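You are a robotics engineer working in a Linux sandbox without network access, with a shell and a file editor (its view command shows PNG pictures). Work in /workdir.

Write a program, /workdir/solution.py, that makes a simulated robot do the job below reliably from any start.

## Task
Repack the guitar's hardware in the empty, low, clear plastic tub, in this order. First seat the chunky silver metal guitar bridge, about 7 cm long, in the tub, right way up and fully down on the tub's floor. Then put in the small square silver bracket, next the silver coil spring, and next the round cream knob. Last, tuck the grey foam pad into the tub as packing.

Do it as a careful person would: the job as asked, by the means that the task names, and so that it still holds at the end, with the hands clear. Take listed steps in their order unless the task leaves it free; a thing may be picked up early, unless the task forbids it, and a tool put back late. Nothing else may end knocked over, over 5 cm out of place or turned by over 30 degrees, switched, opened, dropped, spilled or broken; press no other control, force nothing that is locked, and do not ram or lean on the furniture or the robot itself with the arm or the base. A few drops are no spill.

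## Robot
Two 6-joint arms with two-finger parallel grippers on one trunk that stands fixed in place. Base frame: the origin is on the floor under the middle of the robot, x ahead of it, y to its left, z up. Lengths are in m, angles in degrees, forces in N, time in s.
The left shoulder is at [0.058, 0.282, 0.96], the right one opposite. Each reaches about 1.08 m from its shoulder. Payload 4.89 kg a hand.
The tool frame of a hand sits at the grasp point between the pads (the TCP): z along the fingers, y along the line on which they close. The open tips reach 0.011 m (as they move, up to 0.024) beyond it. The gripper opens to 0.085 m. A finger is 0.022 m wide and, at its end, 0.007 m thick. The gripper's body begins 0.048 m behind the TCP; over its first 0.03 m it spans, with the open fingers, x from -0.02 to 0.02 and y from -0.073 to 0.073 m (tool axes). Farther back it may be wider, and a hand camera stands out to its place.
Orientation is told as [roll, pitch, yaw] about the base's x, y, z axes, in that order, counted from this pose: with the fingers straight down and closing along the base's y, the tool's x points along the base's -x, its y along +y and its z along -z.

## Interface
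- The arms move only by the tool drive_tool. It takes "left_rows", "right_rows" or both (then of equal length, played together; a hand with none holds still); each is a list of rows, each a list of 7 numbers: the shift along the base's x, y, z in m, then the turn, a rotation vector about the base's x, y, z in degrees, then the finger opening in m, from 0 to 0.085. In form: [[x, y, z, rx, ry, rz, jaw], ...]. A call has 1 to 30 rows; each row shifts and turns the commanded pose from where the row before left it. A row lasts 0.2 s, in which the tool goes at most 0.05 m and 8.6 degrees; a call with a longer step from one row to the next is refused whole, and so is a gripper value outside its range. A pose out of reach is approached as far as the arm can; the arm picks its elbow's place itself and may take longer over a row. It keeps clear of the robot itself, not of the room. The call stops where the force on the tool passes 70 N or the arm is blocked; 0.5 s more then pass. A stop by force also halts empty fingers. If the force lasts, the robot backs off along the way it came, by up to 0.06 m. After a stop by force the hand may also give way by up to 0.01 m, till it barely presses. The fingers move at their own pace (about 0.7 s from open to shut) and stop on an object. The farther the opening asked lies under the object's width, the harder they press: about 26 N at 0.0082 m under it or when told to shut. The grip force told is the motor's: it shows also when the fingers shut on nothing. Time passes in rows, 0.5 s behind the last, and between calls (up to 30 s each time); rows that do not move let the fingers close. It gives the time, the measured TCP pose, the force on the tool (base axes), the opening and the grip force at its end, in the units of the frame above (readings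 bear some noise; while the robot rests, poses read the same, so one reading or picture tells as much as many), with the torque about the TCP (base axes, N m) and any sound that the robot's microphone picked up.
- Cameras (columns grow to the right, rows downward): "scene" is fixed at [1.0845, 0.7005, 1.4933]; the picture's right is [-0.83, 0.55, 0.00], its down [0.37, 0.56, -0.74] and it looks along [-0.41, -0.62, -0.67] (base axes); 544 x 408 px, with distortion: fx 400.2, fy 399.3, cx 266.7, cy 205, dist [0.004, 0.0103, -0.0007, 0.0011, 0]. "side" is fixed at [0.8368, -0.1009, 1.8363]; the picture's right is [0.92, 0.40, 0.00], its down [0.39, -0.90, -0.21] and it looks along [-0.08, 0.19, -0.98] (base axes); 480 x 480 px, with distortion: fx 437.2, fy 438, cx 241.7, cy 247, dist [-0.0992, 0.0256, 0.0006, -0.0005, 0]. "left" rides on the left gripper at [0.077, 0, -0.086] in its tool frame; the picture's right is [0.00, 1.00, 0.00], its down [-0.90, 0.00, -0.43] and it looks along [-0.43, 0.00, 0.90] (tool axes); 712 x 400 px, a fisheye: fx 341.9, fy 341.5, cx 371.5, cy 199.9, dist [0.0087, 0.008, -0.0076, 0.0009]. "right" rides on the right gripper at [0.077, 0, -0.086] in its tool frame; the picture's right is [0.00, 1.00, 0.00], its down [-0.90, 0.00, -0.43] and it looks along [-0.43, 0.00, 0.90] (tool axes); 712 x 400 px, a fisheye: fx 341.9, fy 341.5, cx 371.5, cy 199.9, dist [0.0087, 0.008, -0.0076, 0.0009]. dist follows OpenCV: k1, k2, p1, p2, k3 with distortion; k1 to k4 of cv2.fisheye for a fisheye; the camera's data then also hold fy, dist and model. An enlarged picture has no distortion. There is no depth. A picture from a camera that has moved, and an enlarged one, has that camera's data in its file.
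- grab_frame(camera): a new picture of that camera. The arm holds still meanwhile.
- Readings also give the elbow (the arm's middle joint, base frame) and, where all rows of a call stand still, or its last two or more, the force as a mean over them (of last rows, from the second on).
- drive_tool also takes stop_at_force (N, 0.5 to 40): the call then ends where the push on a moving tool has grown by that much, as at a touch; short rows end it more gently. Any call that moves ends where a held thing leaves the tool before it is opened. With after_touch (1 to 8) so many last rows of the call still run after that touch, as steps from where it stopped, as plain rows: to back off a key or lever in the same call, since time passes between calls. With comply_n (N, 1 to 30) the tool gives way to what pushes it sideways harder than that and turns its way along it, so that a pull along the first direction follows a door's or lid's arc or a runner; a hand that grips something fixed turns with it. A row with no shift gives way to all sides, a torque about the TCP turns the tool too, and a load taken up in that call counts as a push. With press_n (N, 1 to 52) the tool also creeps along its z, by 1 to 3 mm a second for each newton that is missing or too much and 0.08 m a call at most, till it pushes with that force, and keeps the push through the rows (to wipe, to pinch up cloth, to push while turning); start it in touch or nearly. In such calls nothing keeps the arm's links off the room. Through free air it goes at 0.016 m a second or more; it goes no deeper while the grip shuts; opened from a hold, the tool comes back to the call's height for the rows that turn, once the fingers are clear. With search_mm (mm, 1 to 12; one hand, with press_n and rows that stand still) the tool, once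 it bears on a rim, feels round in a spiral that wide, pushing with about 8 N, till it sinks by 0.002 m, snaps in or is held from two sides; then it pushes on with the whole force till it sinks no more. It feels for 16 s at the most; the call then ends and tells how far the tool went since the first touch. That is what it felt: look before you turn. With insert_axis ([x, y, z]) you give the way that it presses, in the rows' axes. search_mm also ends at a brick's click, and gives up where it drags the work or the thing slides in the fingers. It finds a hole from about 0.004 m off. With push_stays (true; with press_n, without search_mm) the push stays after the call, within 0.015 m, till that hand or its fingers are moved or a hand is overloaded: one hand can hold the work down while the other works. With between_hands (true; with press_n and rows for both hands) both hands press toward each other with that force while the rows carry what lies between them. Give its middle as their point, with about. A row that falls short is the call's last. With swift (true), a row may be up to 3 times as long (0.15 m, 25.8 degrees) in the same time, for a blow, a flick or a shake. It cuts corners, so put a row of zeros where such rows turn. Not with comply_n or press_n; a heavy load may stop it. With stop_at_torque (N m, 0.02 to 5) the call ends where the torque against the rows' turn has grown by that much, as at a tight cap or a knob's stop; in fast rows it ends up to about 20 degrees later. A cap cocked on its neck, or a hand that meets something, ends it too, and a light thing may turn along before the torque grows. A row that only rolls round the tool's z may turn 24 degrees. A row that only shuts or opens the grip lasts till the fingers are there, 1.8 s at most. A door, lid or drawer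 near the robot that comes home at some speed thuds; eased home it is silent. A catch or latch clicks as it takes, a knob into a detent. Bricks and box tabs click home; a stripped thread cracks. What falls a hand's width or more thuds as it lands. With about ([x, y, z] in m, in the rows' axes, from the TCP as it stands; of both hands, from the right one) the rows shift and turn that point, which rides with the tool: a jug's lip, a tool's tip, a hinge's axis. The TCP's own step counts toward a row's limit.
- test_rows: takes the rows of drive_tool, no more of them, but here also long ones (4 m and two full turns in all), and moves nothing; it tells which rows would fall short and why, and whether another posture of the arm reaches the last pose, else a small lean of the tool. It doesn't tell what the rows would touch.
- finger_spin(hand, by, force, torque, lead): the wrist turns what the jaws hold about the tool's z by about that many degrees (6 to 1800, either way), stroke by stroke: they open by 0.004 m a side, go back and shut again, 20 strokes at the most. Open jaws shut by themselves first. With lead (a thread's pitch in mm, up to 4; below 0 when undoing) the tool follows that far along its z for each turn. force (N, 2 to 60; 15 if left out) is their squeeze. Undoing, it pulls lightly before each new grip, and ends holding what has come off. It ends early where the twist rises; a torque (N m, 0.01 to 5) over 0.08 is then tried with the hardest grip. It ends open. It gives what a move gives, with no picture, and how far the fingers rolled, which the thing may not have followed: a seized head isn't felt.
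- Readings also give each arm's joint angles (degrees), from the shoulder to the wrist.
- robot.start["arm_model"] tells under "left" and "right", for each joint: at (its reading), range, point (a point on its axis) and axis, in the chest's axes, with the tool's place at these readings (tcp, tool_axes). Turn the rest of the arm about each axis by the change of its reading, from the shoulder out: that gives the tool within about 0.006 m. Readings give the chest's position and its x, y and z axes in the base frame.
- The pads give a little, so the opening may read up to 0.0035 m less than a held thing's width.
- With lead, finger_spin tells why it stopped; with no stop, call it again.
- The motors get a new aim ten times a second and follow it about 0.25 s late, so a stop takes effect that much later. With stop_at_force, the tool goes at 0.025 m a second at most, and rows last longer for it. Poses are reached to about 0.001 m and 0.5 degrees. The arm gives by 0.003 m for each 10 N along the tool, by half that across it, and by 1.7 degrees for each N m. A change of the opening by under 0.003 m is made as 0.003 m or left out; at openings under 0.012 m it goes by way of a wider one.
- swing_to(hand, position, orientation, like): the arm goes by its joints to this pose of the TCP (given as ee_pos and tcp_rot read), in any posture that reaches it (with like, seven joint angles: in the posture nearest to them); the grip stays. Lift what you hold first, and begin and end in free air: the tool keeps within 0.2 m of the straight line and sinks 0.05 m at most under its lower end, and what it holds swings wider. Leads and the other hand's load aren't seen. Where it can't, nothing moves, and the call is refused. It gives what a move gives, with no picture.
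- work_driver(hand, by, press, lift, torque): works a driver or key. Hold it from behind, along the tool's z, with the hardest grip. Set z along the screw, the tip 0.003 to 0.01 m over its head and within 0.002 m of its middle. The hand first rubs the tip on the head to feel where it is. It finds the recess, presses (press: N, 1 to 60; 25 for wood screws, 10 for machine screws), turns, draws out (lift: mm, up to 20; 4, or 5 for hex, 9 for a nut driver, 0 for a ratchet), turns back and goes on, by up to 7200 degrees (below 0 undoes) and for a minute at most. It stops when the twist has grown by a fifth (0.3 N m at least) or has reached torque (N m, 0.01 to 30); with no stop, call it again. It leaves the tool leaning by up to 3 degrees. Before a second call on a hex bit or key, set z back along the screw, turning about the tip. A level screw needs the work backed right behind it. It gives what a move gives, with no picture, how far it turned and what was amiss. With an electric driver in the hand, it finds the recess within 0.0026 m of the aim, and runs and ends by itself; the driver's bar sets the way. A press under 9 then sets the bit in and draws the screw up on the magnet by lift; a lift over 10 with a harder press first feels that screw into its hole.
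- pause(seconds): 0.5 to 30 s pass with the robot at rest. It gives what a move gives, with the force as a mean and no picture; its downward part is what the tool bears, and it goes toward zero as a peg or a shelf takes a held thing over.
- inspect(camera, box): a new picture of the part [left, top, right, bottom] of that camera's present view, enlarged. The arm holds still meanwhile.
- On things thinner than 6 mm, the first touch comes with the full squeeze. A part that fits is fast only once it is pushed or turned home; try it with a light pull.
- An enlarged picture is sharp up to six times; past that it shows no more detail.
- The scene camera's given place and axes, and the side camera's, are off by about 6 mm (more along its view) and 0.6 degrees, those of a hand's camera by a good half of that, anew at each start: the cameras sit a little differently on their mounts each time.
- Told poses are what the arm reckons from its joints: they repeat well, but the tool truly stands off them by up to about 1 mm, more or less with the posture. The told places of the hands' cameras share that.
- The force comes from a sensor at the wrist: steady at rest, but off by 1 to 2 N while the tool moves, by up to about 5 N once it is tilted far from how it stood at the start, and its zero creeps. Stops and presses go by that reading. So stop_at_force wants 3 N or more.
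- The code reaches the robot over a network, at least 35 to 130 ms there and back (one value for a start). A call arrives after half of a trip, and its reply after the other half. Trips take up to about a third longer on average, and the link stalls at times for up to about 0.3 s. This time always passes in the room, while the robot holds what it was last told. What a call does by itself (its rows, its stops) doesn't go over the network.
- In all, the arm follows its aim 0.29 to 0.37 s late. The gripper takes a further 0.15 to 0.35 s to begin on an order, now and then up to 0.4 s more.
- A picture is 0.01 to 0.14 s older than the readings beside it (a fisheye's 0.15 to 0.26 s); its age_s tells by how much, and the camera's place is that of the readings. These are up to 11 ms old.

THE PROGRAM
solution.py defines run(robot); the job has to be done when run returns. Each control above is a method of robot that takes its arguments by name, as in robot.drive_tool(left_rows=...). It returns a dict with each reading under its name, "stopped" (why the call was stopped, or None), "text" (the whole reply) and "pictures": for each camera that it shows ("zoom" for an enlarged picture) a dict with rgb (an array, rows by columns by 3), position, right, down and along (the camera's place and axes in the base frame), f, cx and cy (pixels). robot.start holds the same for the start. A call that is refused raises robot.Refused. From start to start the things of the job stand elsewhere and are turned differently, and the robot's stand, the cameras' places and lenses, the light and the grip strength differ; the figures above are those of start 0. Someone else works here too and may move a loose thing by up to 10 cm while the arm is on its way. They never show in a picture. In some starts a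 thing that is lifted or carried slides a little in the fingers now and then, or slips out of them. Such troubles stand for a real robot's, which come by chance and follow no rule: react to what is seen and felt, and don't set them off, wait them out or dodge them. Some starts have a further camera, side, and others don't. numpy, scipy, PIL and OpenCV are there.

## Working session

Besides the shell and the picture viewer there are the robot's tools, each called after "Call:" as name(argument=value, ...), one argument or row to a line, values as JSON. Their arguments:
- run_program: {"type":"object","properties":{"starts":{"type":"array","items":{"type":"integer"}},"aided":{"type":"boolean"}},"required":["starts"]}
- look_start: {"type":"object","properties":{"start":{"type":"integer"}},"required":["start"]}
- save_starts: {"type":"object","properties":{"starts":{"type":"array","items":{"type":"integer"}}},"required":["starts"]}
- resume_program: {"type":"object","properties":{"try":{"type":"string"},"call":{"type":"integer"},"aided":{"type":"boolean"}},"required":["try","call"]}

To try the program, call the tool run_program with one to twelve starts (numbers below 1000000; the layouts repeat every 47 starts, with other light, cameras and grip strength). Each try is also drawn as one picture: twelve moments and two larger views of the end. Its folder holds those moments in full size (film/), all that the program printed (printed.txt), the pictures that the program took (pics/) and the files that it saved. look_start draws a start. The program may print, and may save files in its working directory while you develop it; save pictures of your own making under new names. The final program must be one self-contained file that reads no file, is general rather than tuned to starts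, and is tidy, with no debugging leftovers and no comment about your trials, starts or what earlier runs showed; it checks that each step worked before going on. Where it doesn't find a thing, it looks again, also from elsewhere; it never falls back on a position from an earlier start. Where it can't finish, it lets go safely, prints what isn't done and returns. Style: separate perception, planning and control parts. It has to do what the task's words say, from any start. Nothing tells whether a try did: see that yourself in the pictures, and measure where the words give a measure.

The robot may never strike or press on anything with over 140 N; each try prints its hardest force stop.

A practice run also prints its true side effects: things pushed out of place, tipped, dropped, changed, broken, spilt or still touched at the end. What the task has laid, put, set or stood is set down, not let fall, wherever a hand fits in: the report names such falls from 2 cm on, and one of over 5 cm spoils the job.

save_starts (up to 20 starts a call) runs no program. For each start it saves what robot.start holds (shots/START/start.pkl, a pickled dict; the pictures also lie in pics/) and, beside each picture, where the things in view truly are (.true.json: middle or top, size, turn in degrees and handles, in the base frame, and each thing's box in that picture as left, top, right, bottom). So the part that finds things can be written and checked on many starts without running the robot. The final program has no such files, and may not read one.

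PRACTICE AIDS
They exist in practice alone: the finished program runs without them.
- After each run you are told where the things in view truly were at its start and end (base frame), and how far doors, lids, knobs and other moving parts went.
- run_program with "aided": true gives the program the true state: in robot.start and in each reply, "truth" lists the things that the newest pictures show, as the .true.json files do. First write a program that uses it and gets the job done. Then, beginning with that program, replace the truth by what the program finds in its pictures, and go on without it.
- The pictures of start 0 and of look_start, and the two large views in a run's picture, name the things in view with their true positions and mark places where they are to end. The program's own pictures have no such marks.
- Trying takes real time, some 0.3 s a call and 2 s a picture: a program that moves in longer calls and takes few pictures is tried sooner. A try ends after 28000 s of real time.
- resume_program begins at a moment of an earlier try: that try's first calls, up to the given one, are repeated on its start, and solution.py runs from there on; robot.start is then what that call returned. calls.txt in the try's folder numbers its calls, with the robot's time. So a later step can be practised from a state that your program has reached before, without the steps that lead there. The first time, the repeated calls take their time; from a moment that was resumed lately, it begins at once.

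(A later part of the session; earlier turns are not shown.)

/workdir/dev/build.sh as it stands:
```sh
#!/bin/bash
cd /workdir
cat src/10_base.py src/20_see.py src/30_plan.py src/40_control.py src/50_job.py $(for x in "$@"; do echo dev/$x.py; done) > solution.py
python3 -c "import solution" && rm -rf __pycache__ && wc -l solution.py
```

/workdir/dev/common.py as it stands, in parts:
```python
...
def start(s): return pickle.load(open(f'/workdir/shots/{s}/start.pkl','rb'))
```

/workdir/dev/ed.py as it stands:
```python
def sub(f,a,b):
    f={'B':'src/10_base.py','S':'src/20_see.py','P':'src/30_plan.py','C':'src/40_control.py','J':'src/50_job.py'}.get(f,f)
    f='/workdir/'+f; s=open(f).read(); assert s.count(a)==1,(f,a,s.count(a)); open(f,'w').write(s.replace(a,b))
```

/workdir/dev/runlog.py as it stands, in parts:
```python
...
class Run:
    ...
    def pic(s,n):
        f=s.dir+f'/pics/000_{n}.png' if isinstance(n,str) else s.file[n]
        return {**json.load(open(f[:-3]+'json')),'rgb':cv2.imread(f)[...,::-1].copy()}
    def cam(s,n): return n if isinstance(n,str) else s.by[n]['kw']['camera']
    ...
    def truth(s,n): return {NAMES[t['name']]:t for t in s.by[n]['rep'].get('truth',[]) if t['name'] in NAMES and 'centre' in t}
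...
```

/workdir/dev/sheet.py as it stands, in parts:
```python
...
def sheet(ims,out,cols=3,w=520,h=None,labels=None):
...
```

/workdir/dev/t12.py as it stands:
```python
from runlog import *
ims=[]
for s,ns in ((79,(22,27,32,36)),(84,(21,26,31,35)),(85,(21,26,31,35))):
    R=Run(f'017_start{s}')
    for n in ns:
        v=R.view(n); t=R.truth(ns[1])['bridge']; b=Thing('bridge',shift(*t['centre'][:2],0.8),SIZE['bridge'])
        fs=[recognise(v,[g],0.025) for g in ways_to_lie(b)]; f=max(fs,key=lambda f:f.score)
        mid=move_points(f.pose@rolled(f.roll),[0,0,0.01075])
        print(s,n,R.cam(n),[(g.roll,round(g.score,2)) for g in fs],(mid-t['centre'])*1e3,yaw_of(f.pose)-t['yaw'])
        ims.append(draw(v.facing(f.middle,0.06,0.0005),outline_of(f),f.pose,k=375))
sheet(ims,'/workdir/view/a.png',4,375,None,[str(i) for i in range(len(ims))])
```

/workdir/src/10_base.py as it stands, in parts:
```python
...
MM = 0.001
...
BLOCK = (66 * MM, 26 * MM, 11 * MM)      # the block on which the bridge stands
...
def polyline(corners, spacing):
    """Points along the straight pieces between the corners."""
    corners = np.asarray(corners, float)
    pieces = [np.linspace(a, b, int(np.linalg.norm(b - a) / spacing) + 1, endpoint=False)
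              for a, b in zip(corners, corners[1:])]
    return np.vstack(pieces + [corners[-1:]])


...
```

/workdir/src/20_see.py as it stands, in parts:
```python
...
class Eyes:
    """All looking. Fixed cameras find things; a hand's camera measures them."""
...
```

View /workdir/view/a.png

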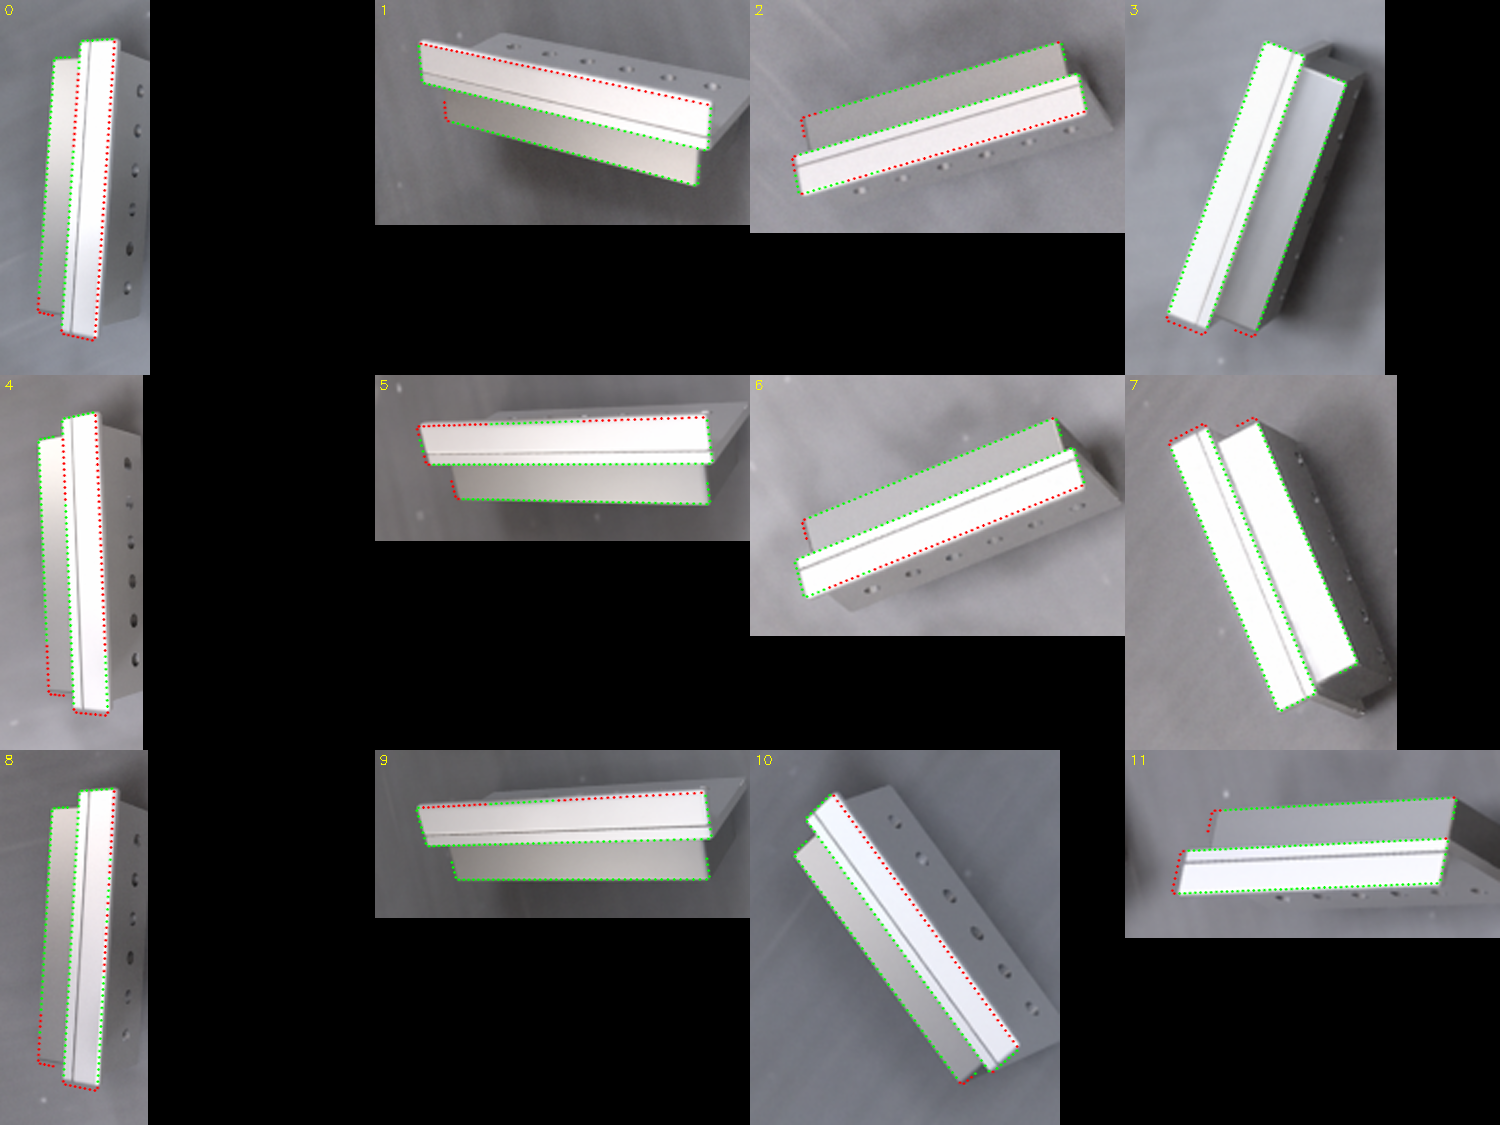

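```bash
cd /workdir/dev; python3 - <<'E'
from ed import sub
sub('S','''        bx, by, bz = BLOCK[0] / 2, BLOCK[1] / 2, BLOCK[2]
        lines = [polyline([(-x, y, top), (x, y, top), (x, y, bz), (-x, y, bz), (-x, y, top)], 1.5 * MM),
                 polyline([(bx, by, bz / 2), (bx, by, 0), (-bx, by, 0), (-bx, by, bz / 2)], 1.5 * MM)]
''','''        lip = [(-35.6, 17, 22), (35.6, 17, 22), (35.6, 17, 11.2), (-35.6, 17, 11.2), (-35.6, 17, 22)]
        block = [(32.4, 13, 6), (32.4, 13, 0), (-32.4, 13, 0), (-32.4, 13, 6)]
        lines = [polyline(face, 1.5) * MM for face in (lip, block)]
''')
E
python3 t12.py | sed 's/np.float64//g'
```

```text
79 22 right [(0, (0.3)), (166, (0.22)), (69, (0.86)), (-69, (0.4))] [-0.36  1.85 -0.01] -0.0655178737650246
79 27 left [(0, (0.28)), (166, (0.22)), (69, (0.91)), (-69, (0.25))] [ 0.14  0.82 -0.01] -0.7088756565731877
79 32 side [(0, (0.34)), (166, (0.23)), (69, (0.89)), (-69, (0.3))] [ 5.11 -0.13 -0.01] -0.2585720265616409
79 36 scene [(0, (0.45)), (166, (0.41)), (69, (0.93)), (-69, (0.29))] [ 0.03 11.18 -0.01] 0.24009207590243165
84 21 right [(0, (0.31)), (166, (0.28)), (69, (0.82)), (-69, (0.25))] [ 0.06 -1.32 -0.01] -0.22504393960284474
84 26 left [(0, (0.34)), (166, (0.2)), (69, (0.93)), (-69, (0.48))] [-0.5   0.57 -0.01] -0.25003506954405097
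84 31 side [(0, (0.34)), (166, (0.28)), (69, (0.87)), (-69, (0.45))] [ 3.29  3.94 -0.01] -0.3516187078490347
84 35 scene [(0, (0.39)), (166, (0.29)), (69, (0.92)), (-69, (0.31))] [ 5.48 -5.27 -0.01] -0.2212457466272415
85 21 right [(0, (0.33)), (166, (0.19)), (69, (0.88)), (-69, (0.49))] [-0.04 -1.43 -0.01] -0.3448970054888605
85 26 left [(0, (0.35)), (166, (0.18)), (69, (0.94)), (-69, (0.49))] [ 0.33  1.26 -0.01] 0.09291793012204153
85 31 side [(0, (0.35)), (166, (0.27)), (69, (0.93)), (-69, (0.32))] [-1.52  2.79 -0.01] 0.19487528621459482
85 35 scene [(0, (0.33)), (166, (0.19)), (69, (0.89)), (-69, (0.22))] [ 2.91 18.58 -0.01] -0.20524602579465956
```

```bash
cd /workdir; grep -nE "ROLL" runs/01[567]*/trace.txt | grep -E "look_closely|_search|bridge_in_tub" | cut -c1-190 | sed 's/runs.//; s/.trace.txt//' | head -40; grep -h LANDED runs/017*/trace.txt | cut -c1-200
```

```text
017_start79:75:  _search -> bridge[864.8 -48.  800. ] y-115 ROLL-69 t0.0 s0.63 [err [  69.8 -181.    -5.2] yaw -86.2 @43]
017_start79:97:  _search -> bridge[795.2 133.  800. ] y-29 ROLL69 t0.0 s0.81 [err [ 0.2 -0.  -5.2] yaw -0.2 @59]
017_start79:103:  bridge_in_tub -> bridge[768.5  35.7 801. ] y-115 ROLL-69 t2.8 s0.65 [err [-26.1 -97.7  -4.3] yaw -85.6 @62]
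017_start79:121:  bridge_in_tub -> bridge[770.3  50.6 805.3] y-119 ROLL-69 t10.2 s0.65 [err [-22.9 -81.7  -0.2] yaw 89.6 @69]
017_start79:138:  look_closely -> (bridge[770.5  44.  800. ] y-115 ROLL-69 t0.0 s0.64 [err [-24.5 -89.   -5.2] yaw -86.1 @75], .)
017_start79:167:  _search -> bridge[795.4 133.  800. ] y-29 ROLL69 t0.0 s0.81 [err [ 0.4 -0.  -5.2] yaw -0.2 @99]
017_start79:173:  bridge_in_tub -> bridge[768.3  35.9 801.3] y-115 ROLL-69 t2.8 s0.64 [err [-26.3 -97.5  -4. ] yaw -85.7 @102]
017_start79:188:  bridge_in_tub -> bridge[770.8  47.8 801.7] y-118 ROLL-69 t8.5 s0.66 [err [-22.6 -84.9  -3.7] yaw -88.8 @107]
017_start79:205:  bridge_in_tub -> bridge[784.7  66.  805.6] y72 ROLL69 t15.0 s0.69 [err [-12.1 -69.1  -0. ] yaw -78.5 @114]
017_start79:222:  bridge_in_tub -> bridge[769.9  50.6 803. ] y-114 ROLL-69 t8.0 s0.66 [err [-23.9 -83.3  -2.4] yaw -85.4 @121]
017_start79:239:  look_closely -> (bridge[774.6  53.3 800. ] y-115 ROLL-69 t0.0 s0.64 [err [-20.4 -79.7  -5.2] yaw -86.2 @127], .)
017_start81:47:  look_closely -> (bridge[855.7  16.2 800. ] y-30 ROLL69 t0.0 s0.82 [err [-0.3  0.2 -5.2] yaw 0.1 @22], .)
017_start81:55:  look_closely -> (bridge[855.2  16.7 800. ] y-30 ROLL69 t0.0 s0.85 [err [-0.8  0.7 -5.2] yaw -0.2 @26], .)
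017_start81:138:  _search -> bridge[1000.7  -55.4  800. ] y79 ROLL69 t0.0 s0.66 [err [-39.3  -9.4 -17.2] yaw -67.9 @71]
017_start82:46:  look_closely -> (bridge[823.9 106.1 800. ] y149 ROLL-69 t0.0 s0.68 [err [-1.1  0.1 -5.2] yaw -1.6 @21], .)
017_start82:54:  look_closely -> (bridge[823.2 105.8 800. ] y150 ROLL-69 t0.0 s0.93 [err [-1.8 -0.2 -5.2] yaw -0.8 @25], .)
017_start83:74:  _search -> bridge[988.3  66.9 800. ] y129 ROLL69 t0.0 s0.61 [err [ 61.3  48.9 -26.2] yaw -58.6 @37]
017_start83:79:  bridge_in_tub -> bridge[936.4  68.6 799. ] y43 ROLL69 t6.8 s0.74 [err [  8.6  49.7 -27.3] yaw 34.7 @39]
017_start83:98:  look_closely -> (bridge[934.9  70.1 800. ] y-140 ROLL-69 t0.0 s0.64 [err [  7.9  52.1 -26.2] yaw 31.9 @47], .)
017_start83:102:  _search -> bridge[988.3  66.9 800. ] y129 ROLL69 t0.0 s0.62 [err [ 61.3  48.9 -26.2] yaw -58.6 @50]
017_start83:107:  bridge_in_tub -> bridge[936.1  68.6 799.6] y42 ROLL69 t6.2 s0.74 [err [  8.4  49.6 -26.8] yaw 34.4 @52]
017_start83:128:  look_closely -> (bridge[934.4  70.5 800. ] y-140 ROLL-69 t0.0 s0.65 [err [  7.4  52.5 -26.2] yaw 31.7 @62], .)
017_start83:132:  _search -> bridge[988.7  66.4 800. ] y129 ROLL69 t0.0 s0.62 [err [ 61.7  48.4 -26.2] yaw -58.7 @65]
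017_start84:82:  _search -> bridge[826.2 132.6 800. ] y-15 ROLL69 t0.0 s0.92 [err [ 0.2 -3.4 -5.2] yaw -0.4 @48]
017_start85:73:  _search -> bridge[927.   27.1 800. ] y-116 ROLL-69 t0.0 s0.61 [err [  12.  -123.9   -5.2] yaw 79.1 @41]
017_start85:80:  look_closely -> (bridge[927.4  35.1 800. ] y-116 ROLL-69 t0.0 s0.67 [err [  12.4 -115.9   -5.2] yaw 79.5 @44], .)
017_start85:93:  _search -> bridge[915.  149.5 800. ] y-15 ROLL69 t0.0 s0.89 [err [ 0.  -1.5 -5.2] yaw -0.4 @55]
LANDED bridge {'name': 'guitar bridge', 'centre': [0.812, -0.172, 0.815], 'size': [0.072, 0.034, 0.022], 'yaw': -168.0, 'tilt': 0, 'foot_top_z': [0.804, 0.825], 'n': 35} TUB [0.811, -0.169, 0.824] [0.
LANDED bracket {'name': 'jack bracket', 'centre': [0.797, -0.251, 0.802], 'size': [0.024, 0.021, 0.004], 'yaw': -10.0, 'tilt': 180, 'foot_top_z': [0.8, 0.803], 'n': 49} TUB [0.811, -0.169, 0.824] [0.1
LANDED spring {'name': 'tremolo spring', 'centre': [0.873, -0.249, 0.804], 'size': [0.04, 0.008, 0.008], 'yaw': 83.0, 'tilt': 22, 'foot_top_z': [0.798, 0.809], 'n': 109} TUB [0.811, -0.169, 0.824] [0.
LANDED knob {'name': 'control knob', 'centre': [0.847, -0.03, 0.806], 'size': [0.024, 0.023, 0.012], 'yaw': 30.0, 'tilt': 0, 'foot_top_z': [0.8, 0.812], 'n': 143} TUB [0.811, -0.169, 0.824] [0.102, 0.
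LANDED knob {'name': 'control knob', 'centre': [0.802, -0.105, 0.81], 'size': [0.024, 0.023, 0.012], 'yaw': -11.0, 'tilt': 76, 'foot_top_z': [0.792, 0.827], 'n': 160} TUB [0.811, -0.169, 0.824] [0.102
LANDED pad {'name': 'grey foam cleaning pad', 'centre': [0.833, -0.086, 0.821], 'corners': [[0.86, -0.107, 0.824], [0.861, -0.066, 0.818], [0.806, -0.065, 0.818], [0.805, -0.105, 0.824]], 'top_z': 0.8
LANDED bridge {'name': 'guitar bridge', 'centre': [1.04, -0.046, 0.828], 'size': [0.072, 0.034, 0.022], 'yaw': 147.0, 'tilt': 24, 'foot_top_z': [0.802, 0.853], 'n': 57} TUB [1.039, -0.064, 0.824] [0.1
LANDED bridge {'name': 'guitar bridge', 'centre': [0.924, -0.13, 0.811], 'size': [0.072, 0.034, 0.022], 'yaw': 177.0, 'tilt': 0, 'foot_top_z': [0.8, 0.821], 'n': 47} TUB [1.028, -0.17, 0.824] [0.102, 
LANDED bracket {'name': 'jack bracket', 'centre': [0.977, -0.132, 0.802], 'size': [0.024, 0.021, 0.004], 'yaw': -159.0, 'tilt': 0, 'foot_top_z': [0.8, 0.803], 'n': 76} TUB [1.028, -0.17, 0.824] [0.102
LANDED spring {'name': 'tremolo spring', 'centre': [0.988, -0.158, 0.824], 'size': [0.04, 0.008, 0.008], 'yaw': 132.0, 'tilt': 20, 'foot_top_z': [0.816, 0.832], 'n': 128} TUB [1.0, -0.159, 0.824] [0.1
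LANDED knob {'name': 'control knob', 'centre': [0.964, -0.09, 0.81], 'size': [0.024, 0.023, 0.012], 'yaw': 59.0, 'tilt': 76, 'foot_top_z': [0.794, 0.826], 'n': 179} TUB [1.0, -0.159, 0.824] [0.102, 0.
LANDED bridge {'name': 'guitar bridge', 'centre': [0.937, 0.018, 0.838], 'size': [0.072, 0.034, 0.022], 'yaw': -175.0, 'tilt': 74, 'foot_top_z': [0.8, 0.876], 'n': 21} TUB [0.948, 0.036, 0.824] [0.102
LANDED bridge {'name': 'guitar bridge', 'centre': [0.883, -0.325, 0.811], 'size': [0.072, 0.034, 0.022], 'yaw': -10.0, 'tilt': 0, 'foot_top_z': [0.8, 0.821], 'n': 34} TUB [0.957, -0.364, 0.824] [0.102
LANDED bracket {'name': 'jack bracket', 'centre': [0.905, -0.435, 0.802], 'size': [0.024, 0.021, 0.004], 'yaw': 170.0, 'tilt': 0, 'foot_top_z': [0.8, 0.803], 'n': 64} TUB [0.957, -0.364, 0.824] [0.102
LANDED spring {'name': 'tremolo spring', 'centre': [0.948, -0.26, 0.804], 'size': [0.04, 0.008, 0.008], 'yaw': -128.0, 'tilt': 22, 'foot_top_z': [0.798, 0.809], 'n': 110} TUB [0.957, -0.364, 0.824] [0
LANDED knob {'name': 'control knob', 'centre': [0.943, -0.388, 0.827], 'size': [0.024, 0.023, 0.012], 'yaw': -128.0, 'tilt': 0, 'foot_top_z': [0.821, 0.833], 'n': 148} TUB [0.957, -0.364, 0.824] [0.10
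LANDED pad {'name': 'grey foam cleaning pad', 'centre': [0.953, -0.345, 0.834], 'corners': [[0.984, -0.333, 0.841], [0.952, -0.312, 0.826], [0.921, -0.357, 0.827], [0.954, -0.378, 0.842]], 'top_z': 0.
```

```bash
cd /workdir/dev; grep -H TOPPLED ../runs/01[567]*/trace.txt; cat > t13.py <<'E'
from runlog import *
import re
ims=[]
for d in sorted(glob.glob('/workdir/runs/01*/log.pkl')):
    R=Run(d.split('/')[-2])
    for e in R.log:
        if e['name']=='inspect':
            t=R.truth(e['n']).get('bridge')
            if t and t.get('tilt',0)>10: print(d.split('/')[-2],e['n'],R.cam(e['n']),t['centre'],t['tilt'],t['yaw'],end=' ; ')
    
E
python3 t13.py | sed 's/017_start/\n/g; s/01\([0-6]\)_start/\n\1:/g' | awk '{k=$1" "$4$5$6$7; if(k!=p) printf "\n%s %s%s%s t%s y%s:", $1,$4,$5,$6,$7,$8; printf " %s%s",$2,substr($3,1,2); p=k}' | cut -c1-200
```

```text
../runs/017_start79/trace.txt:TOPPLED 72
../runs/017_start80/trace.txt:TOPPLED -72
../runs/017_start81/trace.txt:TOPPLED 72
../runs/017_start82/trace.txt:TOPPLED -72
../runs/017_start83/trace.txt:TOPPLED 72
../runs/017_start84/trace.txt:TOPPLED 72
../runs/017_start85/trace.txt:TOPPLED 72
../runs/017_start86/trace.txt:TOPPLED -72

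  t y: 
1:34 [1.018,-0.084,0.87] t16 y-101.0: 16ri
3:69 [0.926,0.006,0.807] t166 y170.0: 17sc 20le 21le 23le 26si 27si 29sc 30sc 31sc 34le 40ri
3:71 [0.865,0.005,0.807] t166 y-166.0: 43sc 45le 46le 48le 51si 52si 53si 55sc 58le 60le 61le 62le 64le 67si 68si 69si 71sc 72sc 73sc 76le 77le 78le 84ri 85ri
3:73 [0.872,-0.104,0.807] t166 y-160.0: 77sc 80ri 81ri 83ri 86si 87si 88si 90sc 91sc 94le 100ri 101ri 104ri
3:75 [0.823,0.043,0.807] t166 y-61.0: 31sc 33le 34le 36le 39si 40si 41si 43sc 46le 47le 50le 51le 55ri 56ri 57ri 60ri 61ri 62ri
3:78 [1.079,-0.135,0.872] t24 y-111.0: 66ri
5:69 [0.926,0.006,0.807] t166 y170.0: 8si 9si 10si 11si 12si 13si 17ri
5:69 [0.845,-0.083,0.807] t166 y-158.0: 26ri 29ri
5:69 [0.84,0.044,0.807] t166 y-60.0: 40ri 45le
5:69 [0.851,0.166,0.816] t69 y87.0: 69le 71le 73le 75le 78si 79si 80si 82sc 83sc 84sc 87le 89le 91le 94le 95le 96le 100ri 101ri 102ri 105ri 106ri 107ri
79 [0.795,0.133,0.816] t70 y-29.0: 22ri 24ri 27le 29le 32si 33si 34si 36sc 37sc 38sc 41le 42le 43le 46ri 47ri 49ri 53le 54le 55le 59ri 62le 66ri 69le 72le 74le 75le 78si 79si 80si 82sc 83sc 84sc 87le 
81 [0.856,0.016,0.816] t70 y-30.0: 22ri 26le
81 [1.04,-0.046,0.828] t24 y147.0: 57sc 60ri 61ri 63ri 65ri 66ri 68ri 71si 73ri 74ri 76ri 79sc 82le 83le 84le 87le 88le 89le 93ri 94ri 95ri 98ri 99ri 100ri
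82 [0.825,0.106,0.816] t69 y151.0: 21ri 25le
83 [0.937,0.018,0.838] t74 y-175.0: 21sc
83 [0.927,0.018,0.837] t58 y-172.0: 24ri 25ri 27ri 30le 31le 33le 36si 37si 39le 43ri 46le 47le 50si 52le 57ri 61le 62le 65si 67le 68le 70le 73sc 74sc 75sc 78le 79le 82le 83le 84le 88ri 89ri 90ri 93ri
84 [0.826,0.136,0.816] t70 y-15.0: 21ri 23ri 26le 28le 31si 32si 33si 35sc 36sc 37sc 42le 43le 44le 48ri 51le 53le 57ri 58ri 59ri
85 [0.915,0.151,0.816] t70 y-15.0: 21ri 23ri 26le 28le 31si 32si 33si 35sc 36sc 37sc 40le 41le 43le 44le 47le 48le 49le 53ri 54ri 55ri 58le 60le 64ri 65ri 66ri
```

```bash
cd /workdir/dev; cat > t13.py <<'E'
from runlog import *
ims=[];lab=[]
for r,ns in (('015_start69',(69,73,78,82,87,89)),('017_start82',(21,25)),('017_start81',(57,60,61,71)),('017_start83',(24,30,36,39))):
    R=Run(r)
    for n in ns: ims.append(R.pic(n)['rgb'][...,::-1].copy()); lab.append(f'{r[-2:]} #{n} {R.cam(n)}')
sheet(ims,'/workdir/view/a.png',4,375,None,lab)
E
python3 t13.py
```

```text
(no output)
```

View /workdir/view/a.png

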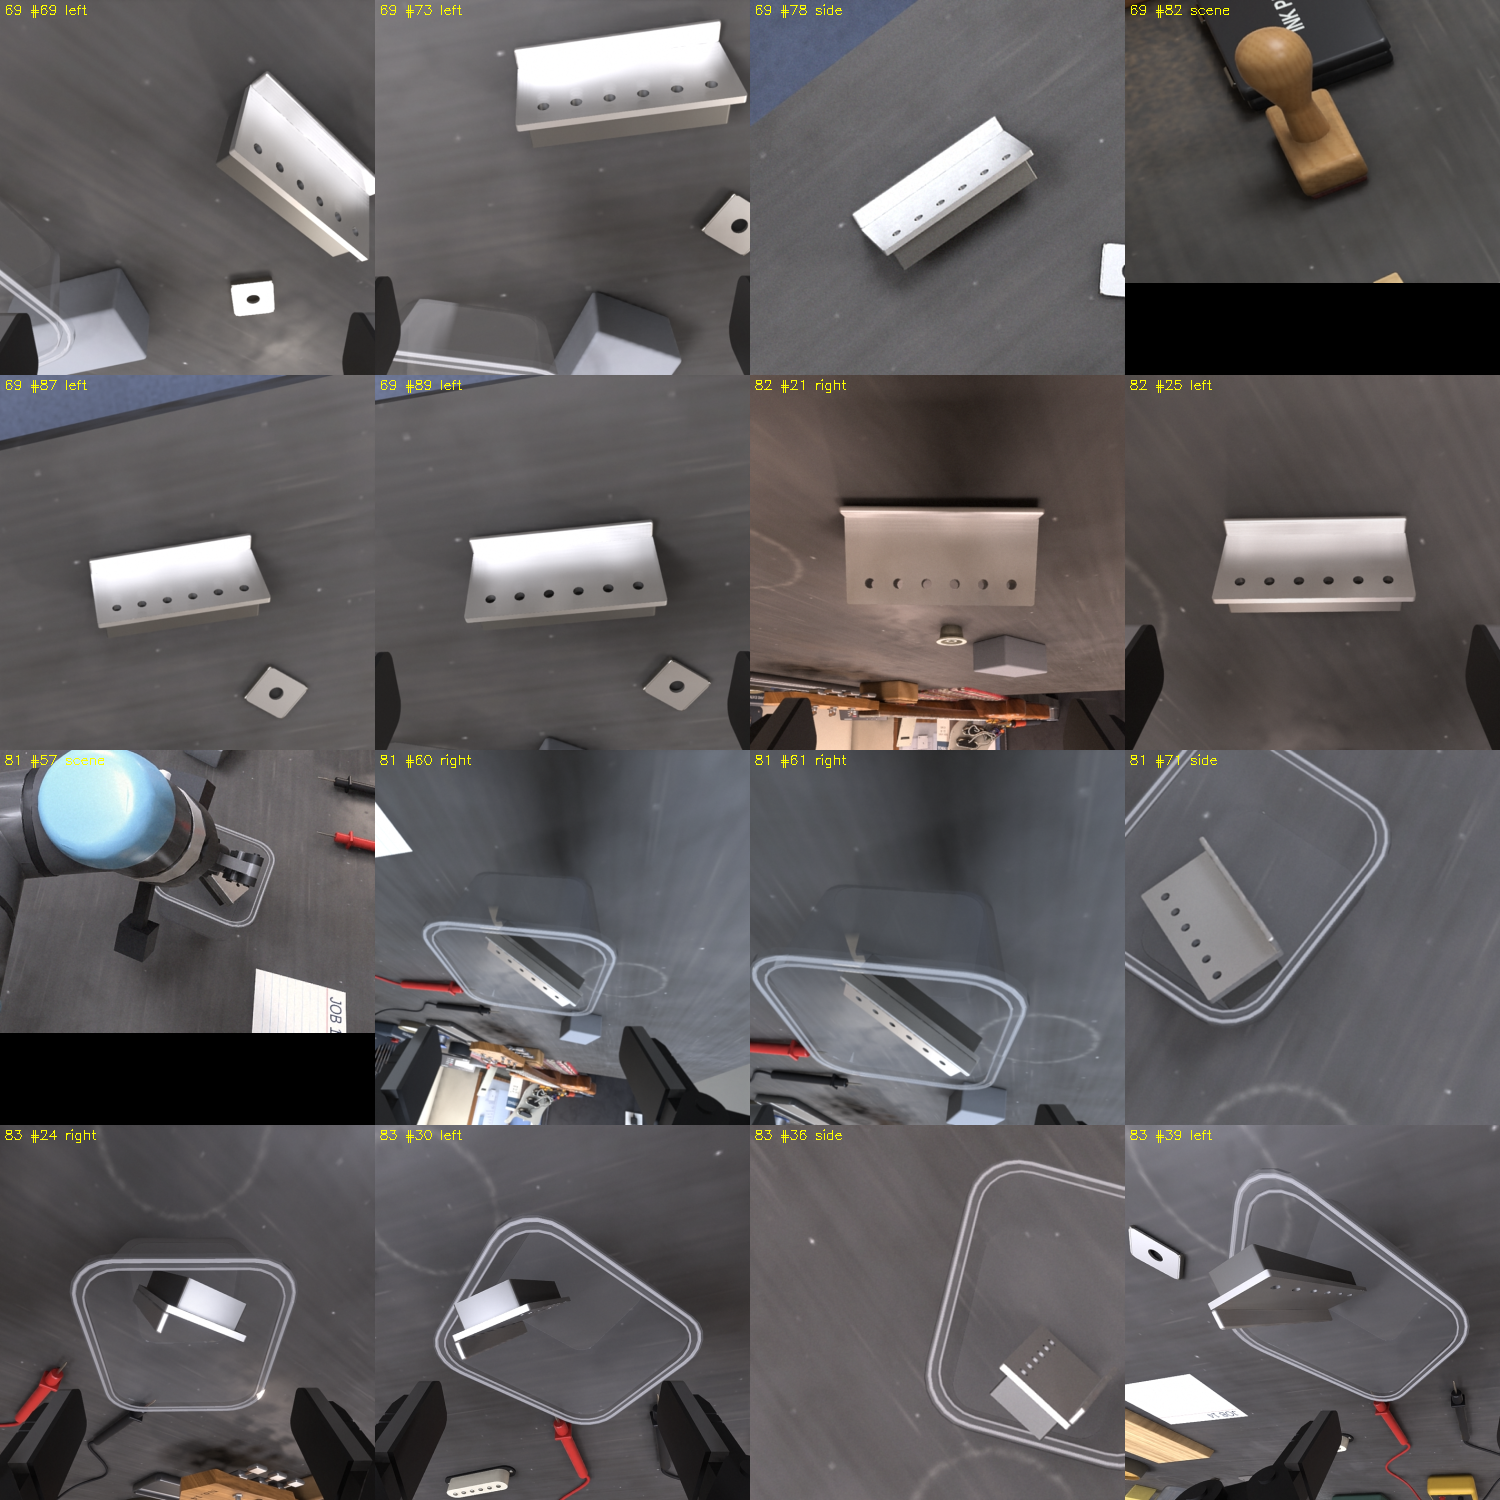

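```bash
cd /workdir; ls shots | wc -l; for d in shots/* runs/*; do ls $d/pics/000_side.png >/dev/null 2>&1 || echo "no side: $d"; done | head; cat > dev/noside.py <<'E'

_Eyes_init = Eyes.__init__
def _eyes_without_side(self, robot):
    robot.start = {**robot.start, "pictures": {k: v for k, v in robot.start["pictures"].items() if k != "side"}}
    _Eyes_init(self, robot)
Eyes.__init__ = _eyes_without_side
E
cat dev/t2.py | head -30; ls dev/survey.py && head -30 dev/survey.py
```

```text
60
no side: runs/015_start69
no side: runs/016_start69
from runlog import *
ims=[];lab=[]
for s,name in ((79,'bridge'),(84,'bridge'),(85,'bridge'),(81,'bridge'),(83,'bridge'),(80,'pad'),(82,'tub')):
    R=Run(f'017_start{s}')
    t=next(R.truth(e['n'])[name] for e in R.log[::-1] if name in R.truth(e['n'])); print(s,t['centre'],t.get('tilt'),t.get('yaw'))
    got=[]
    for n in list(R.file)[::-1]:
        tt=R.truth(n).get(name)
        if tt and np.linalg.norm(np.subtract(tt['centre'],t['centre']))>0.004: break
        if R.by[n]['name']!='inspect': continue
        v=R.view(n)
        if v.shows(np.array([t['centre']]))[0] and v.pixel_size(np.array(t['centre']))<0.0007: got.append((n,v))
    print([(n,R.cam(n)) for n,_ in got])
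    for n,v in [got[i] for i in np.linspace(0,len(got)-1,4).round().astype(int)]:
        c=v.facing(np.array(t['centre']),0.07,0.0005)
        ims.append(np.clip(c.rgb,0,255).astype(np.uint8)[...,::-1].copy()); lab.append(f'{s} #{n} {R.cam(n)}')
sheet(ims,'/workdir/view/a.png',4,250,None,lab)
dev/survey.py
from vw import *
import sys,time
class Fake:
    def __init__(s,st): s.start=st; s.n=0
    def grab_frame(s,camera): return {'pictures':{camera:s.start['pictures'][camera]}}
    def inspect(s,camera,box):
        s.n+=1; p=s.start['pictures'][camera]; l,t,r,b=box; k=4
        v=View.of(p); f=p['f']*k; cx=(p['cx']-l)*k; cy=(p['cy']-t)*k
        u,w=np.meshgrid(np.arange((r-l)*k),np.arange((b-t)*k)); P=np.stack([(u-cx)/f,(w-cy)/f,u*0+1.],-1)
        rgb=sample(v.rgb,v.project(move_points(v.pose,P)))
        return {'pictures':{'zoom':{**{q:p[q] for q in('position','right','down','along')},'f':f,'cx':cx,'cy':cy,'rgb':rgb}}}
for s in map(int,sys.argv[1:]):
    t0=time.time(); r=Fake(start(s)); e=Eyes(r); th=e.survey(); T=true_things(s)
    print(s,e.fixed[0],r.n,' '.join(f"{n[:3]} {np.linalg.norm(t.place-T[n].place)*1e3:.0f}/{t.score:.2f}" if t.score else f'{n[:3]} ----' for n,t in th.items()),[np.round(e.mounts[c][:3,3]*1e3) for c in e.fixed],f'{time.time()-t0:.0f}s',flush=True)
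```

```bash
cd /workdir; dev/build.sh noside spy
```

```text
1597 solution.py
```

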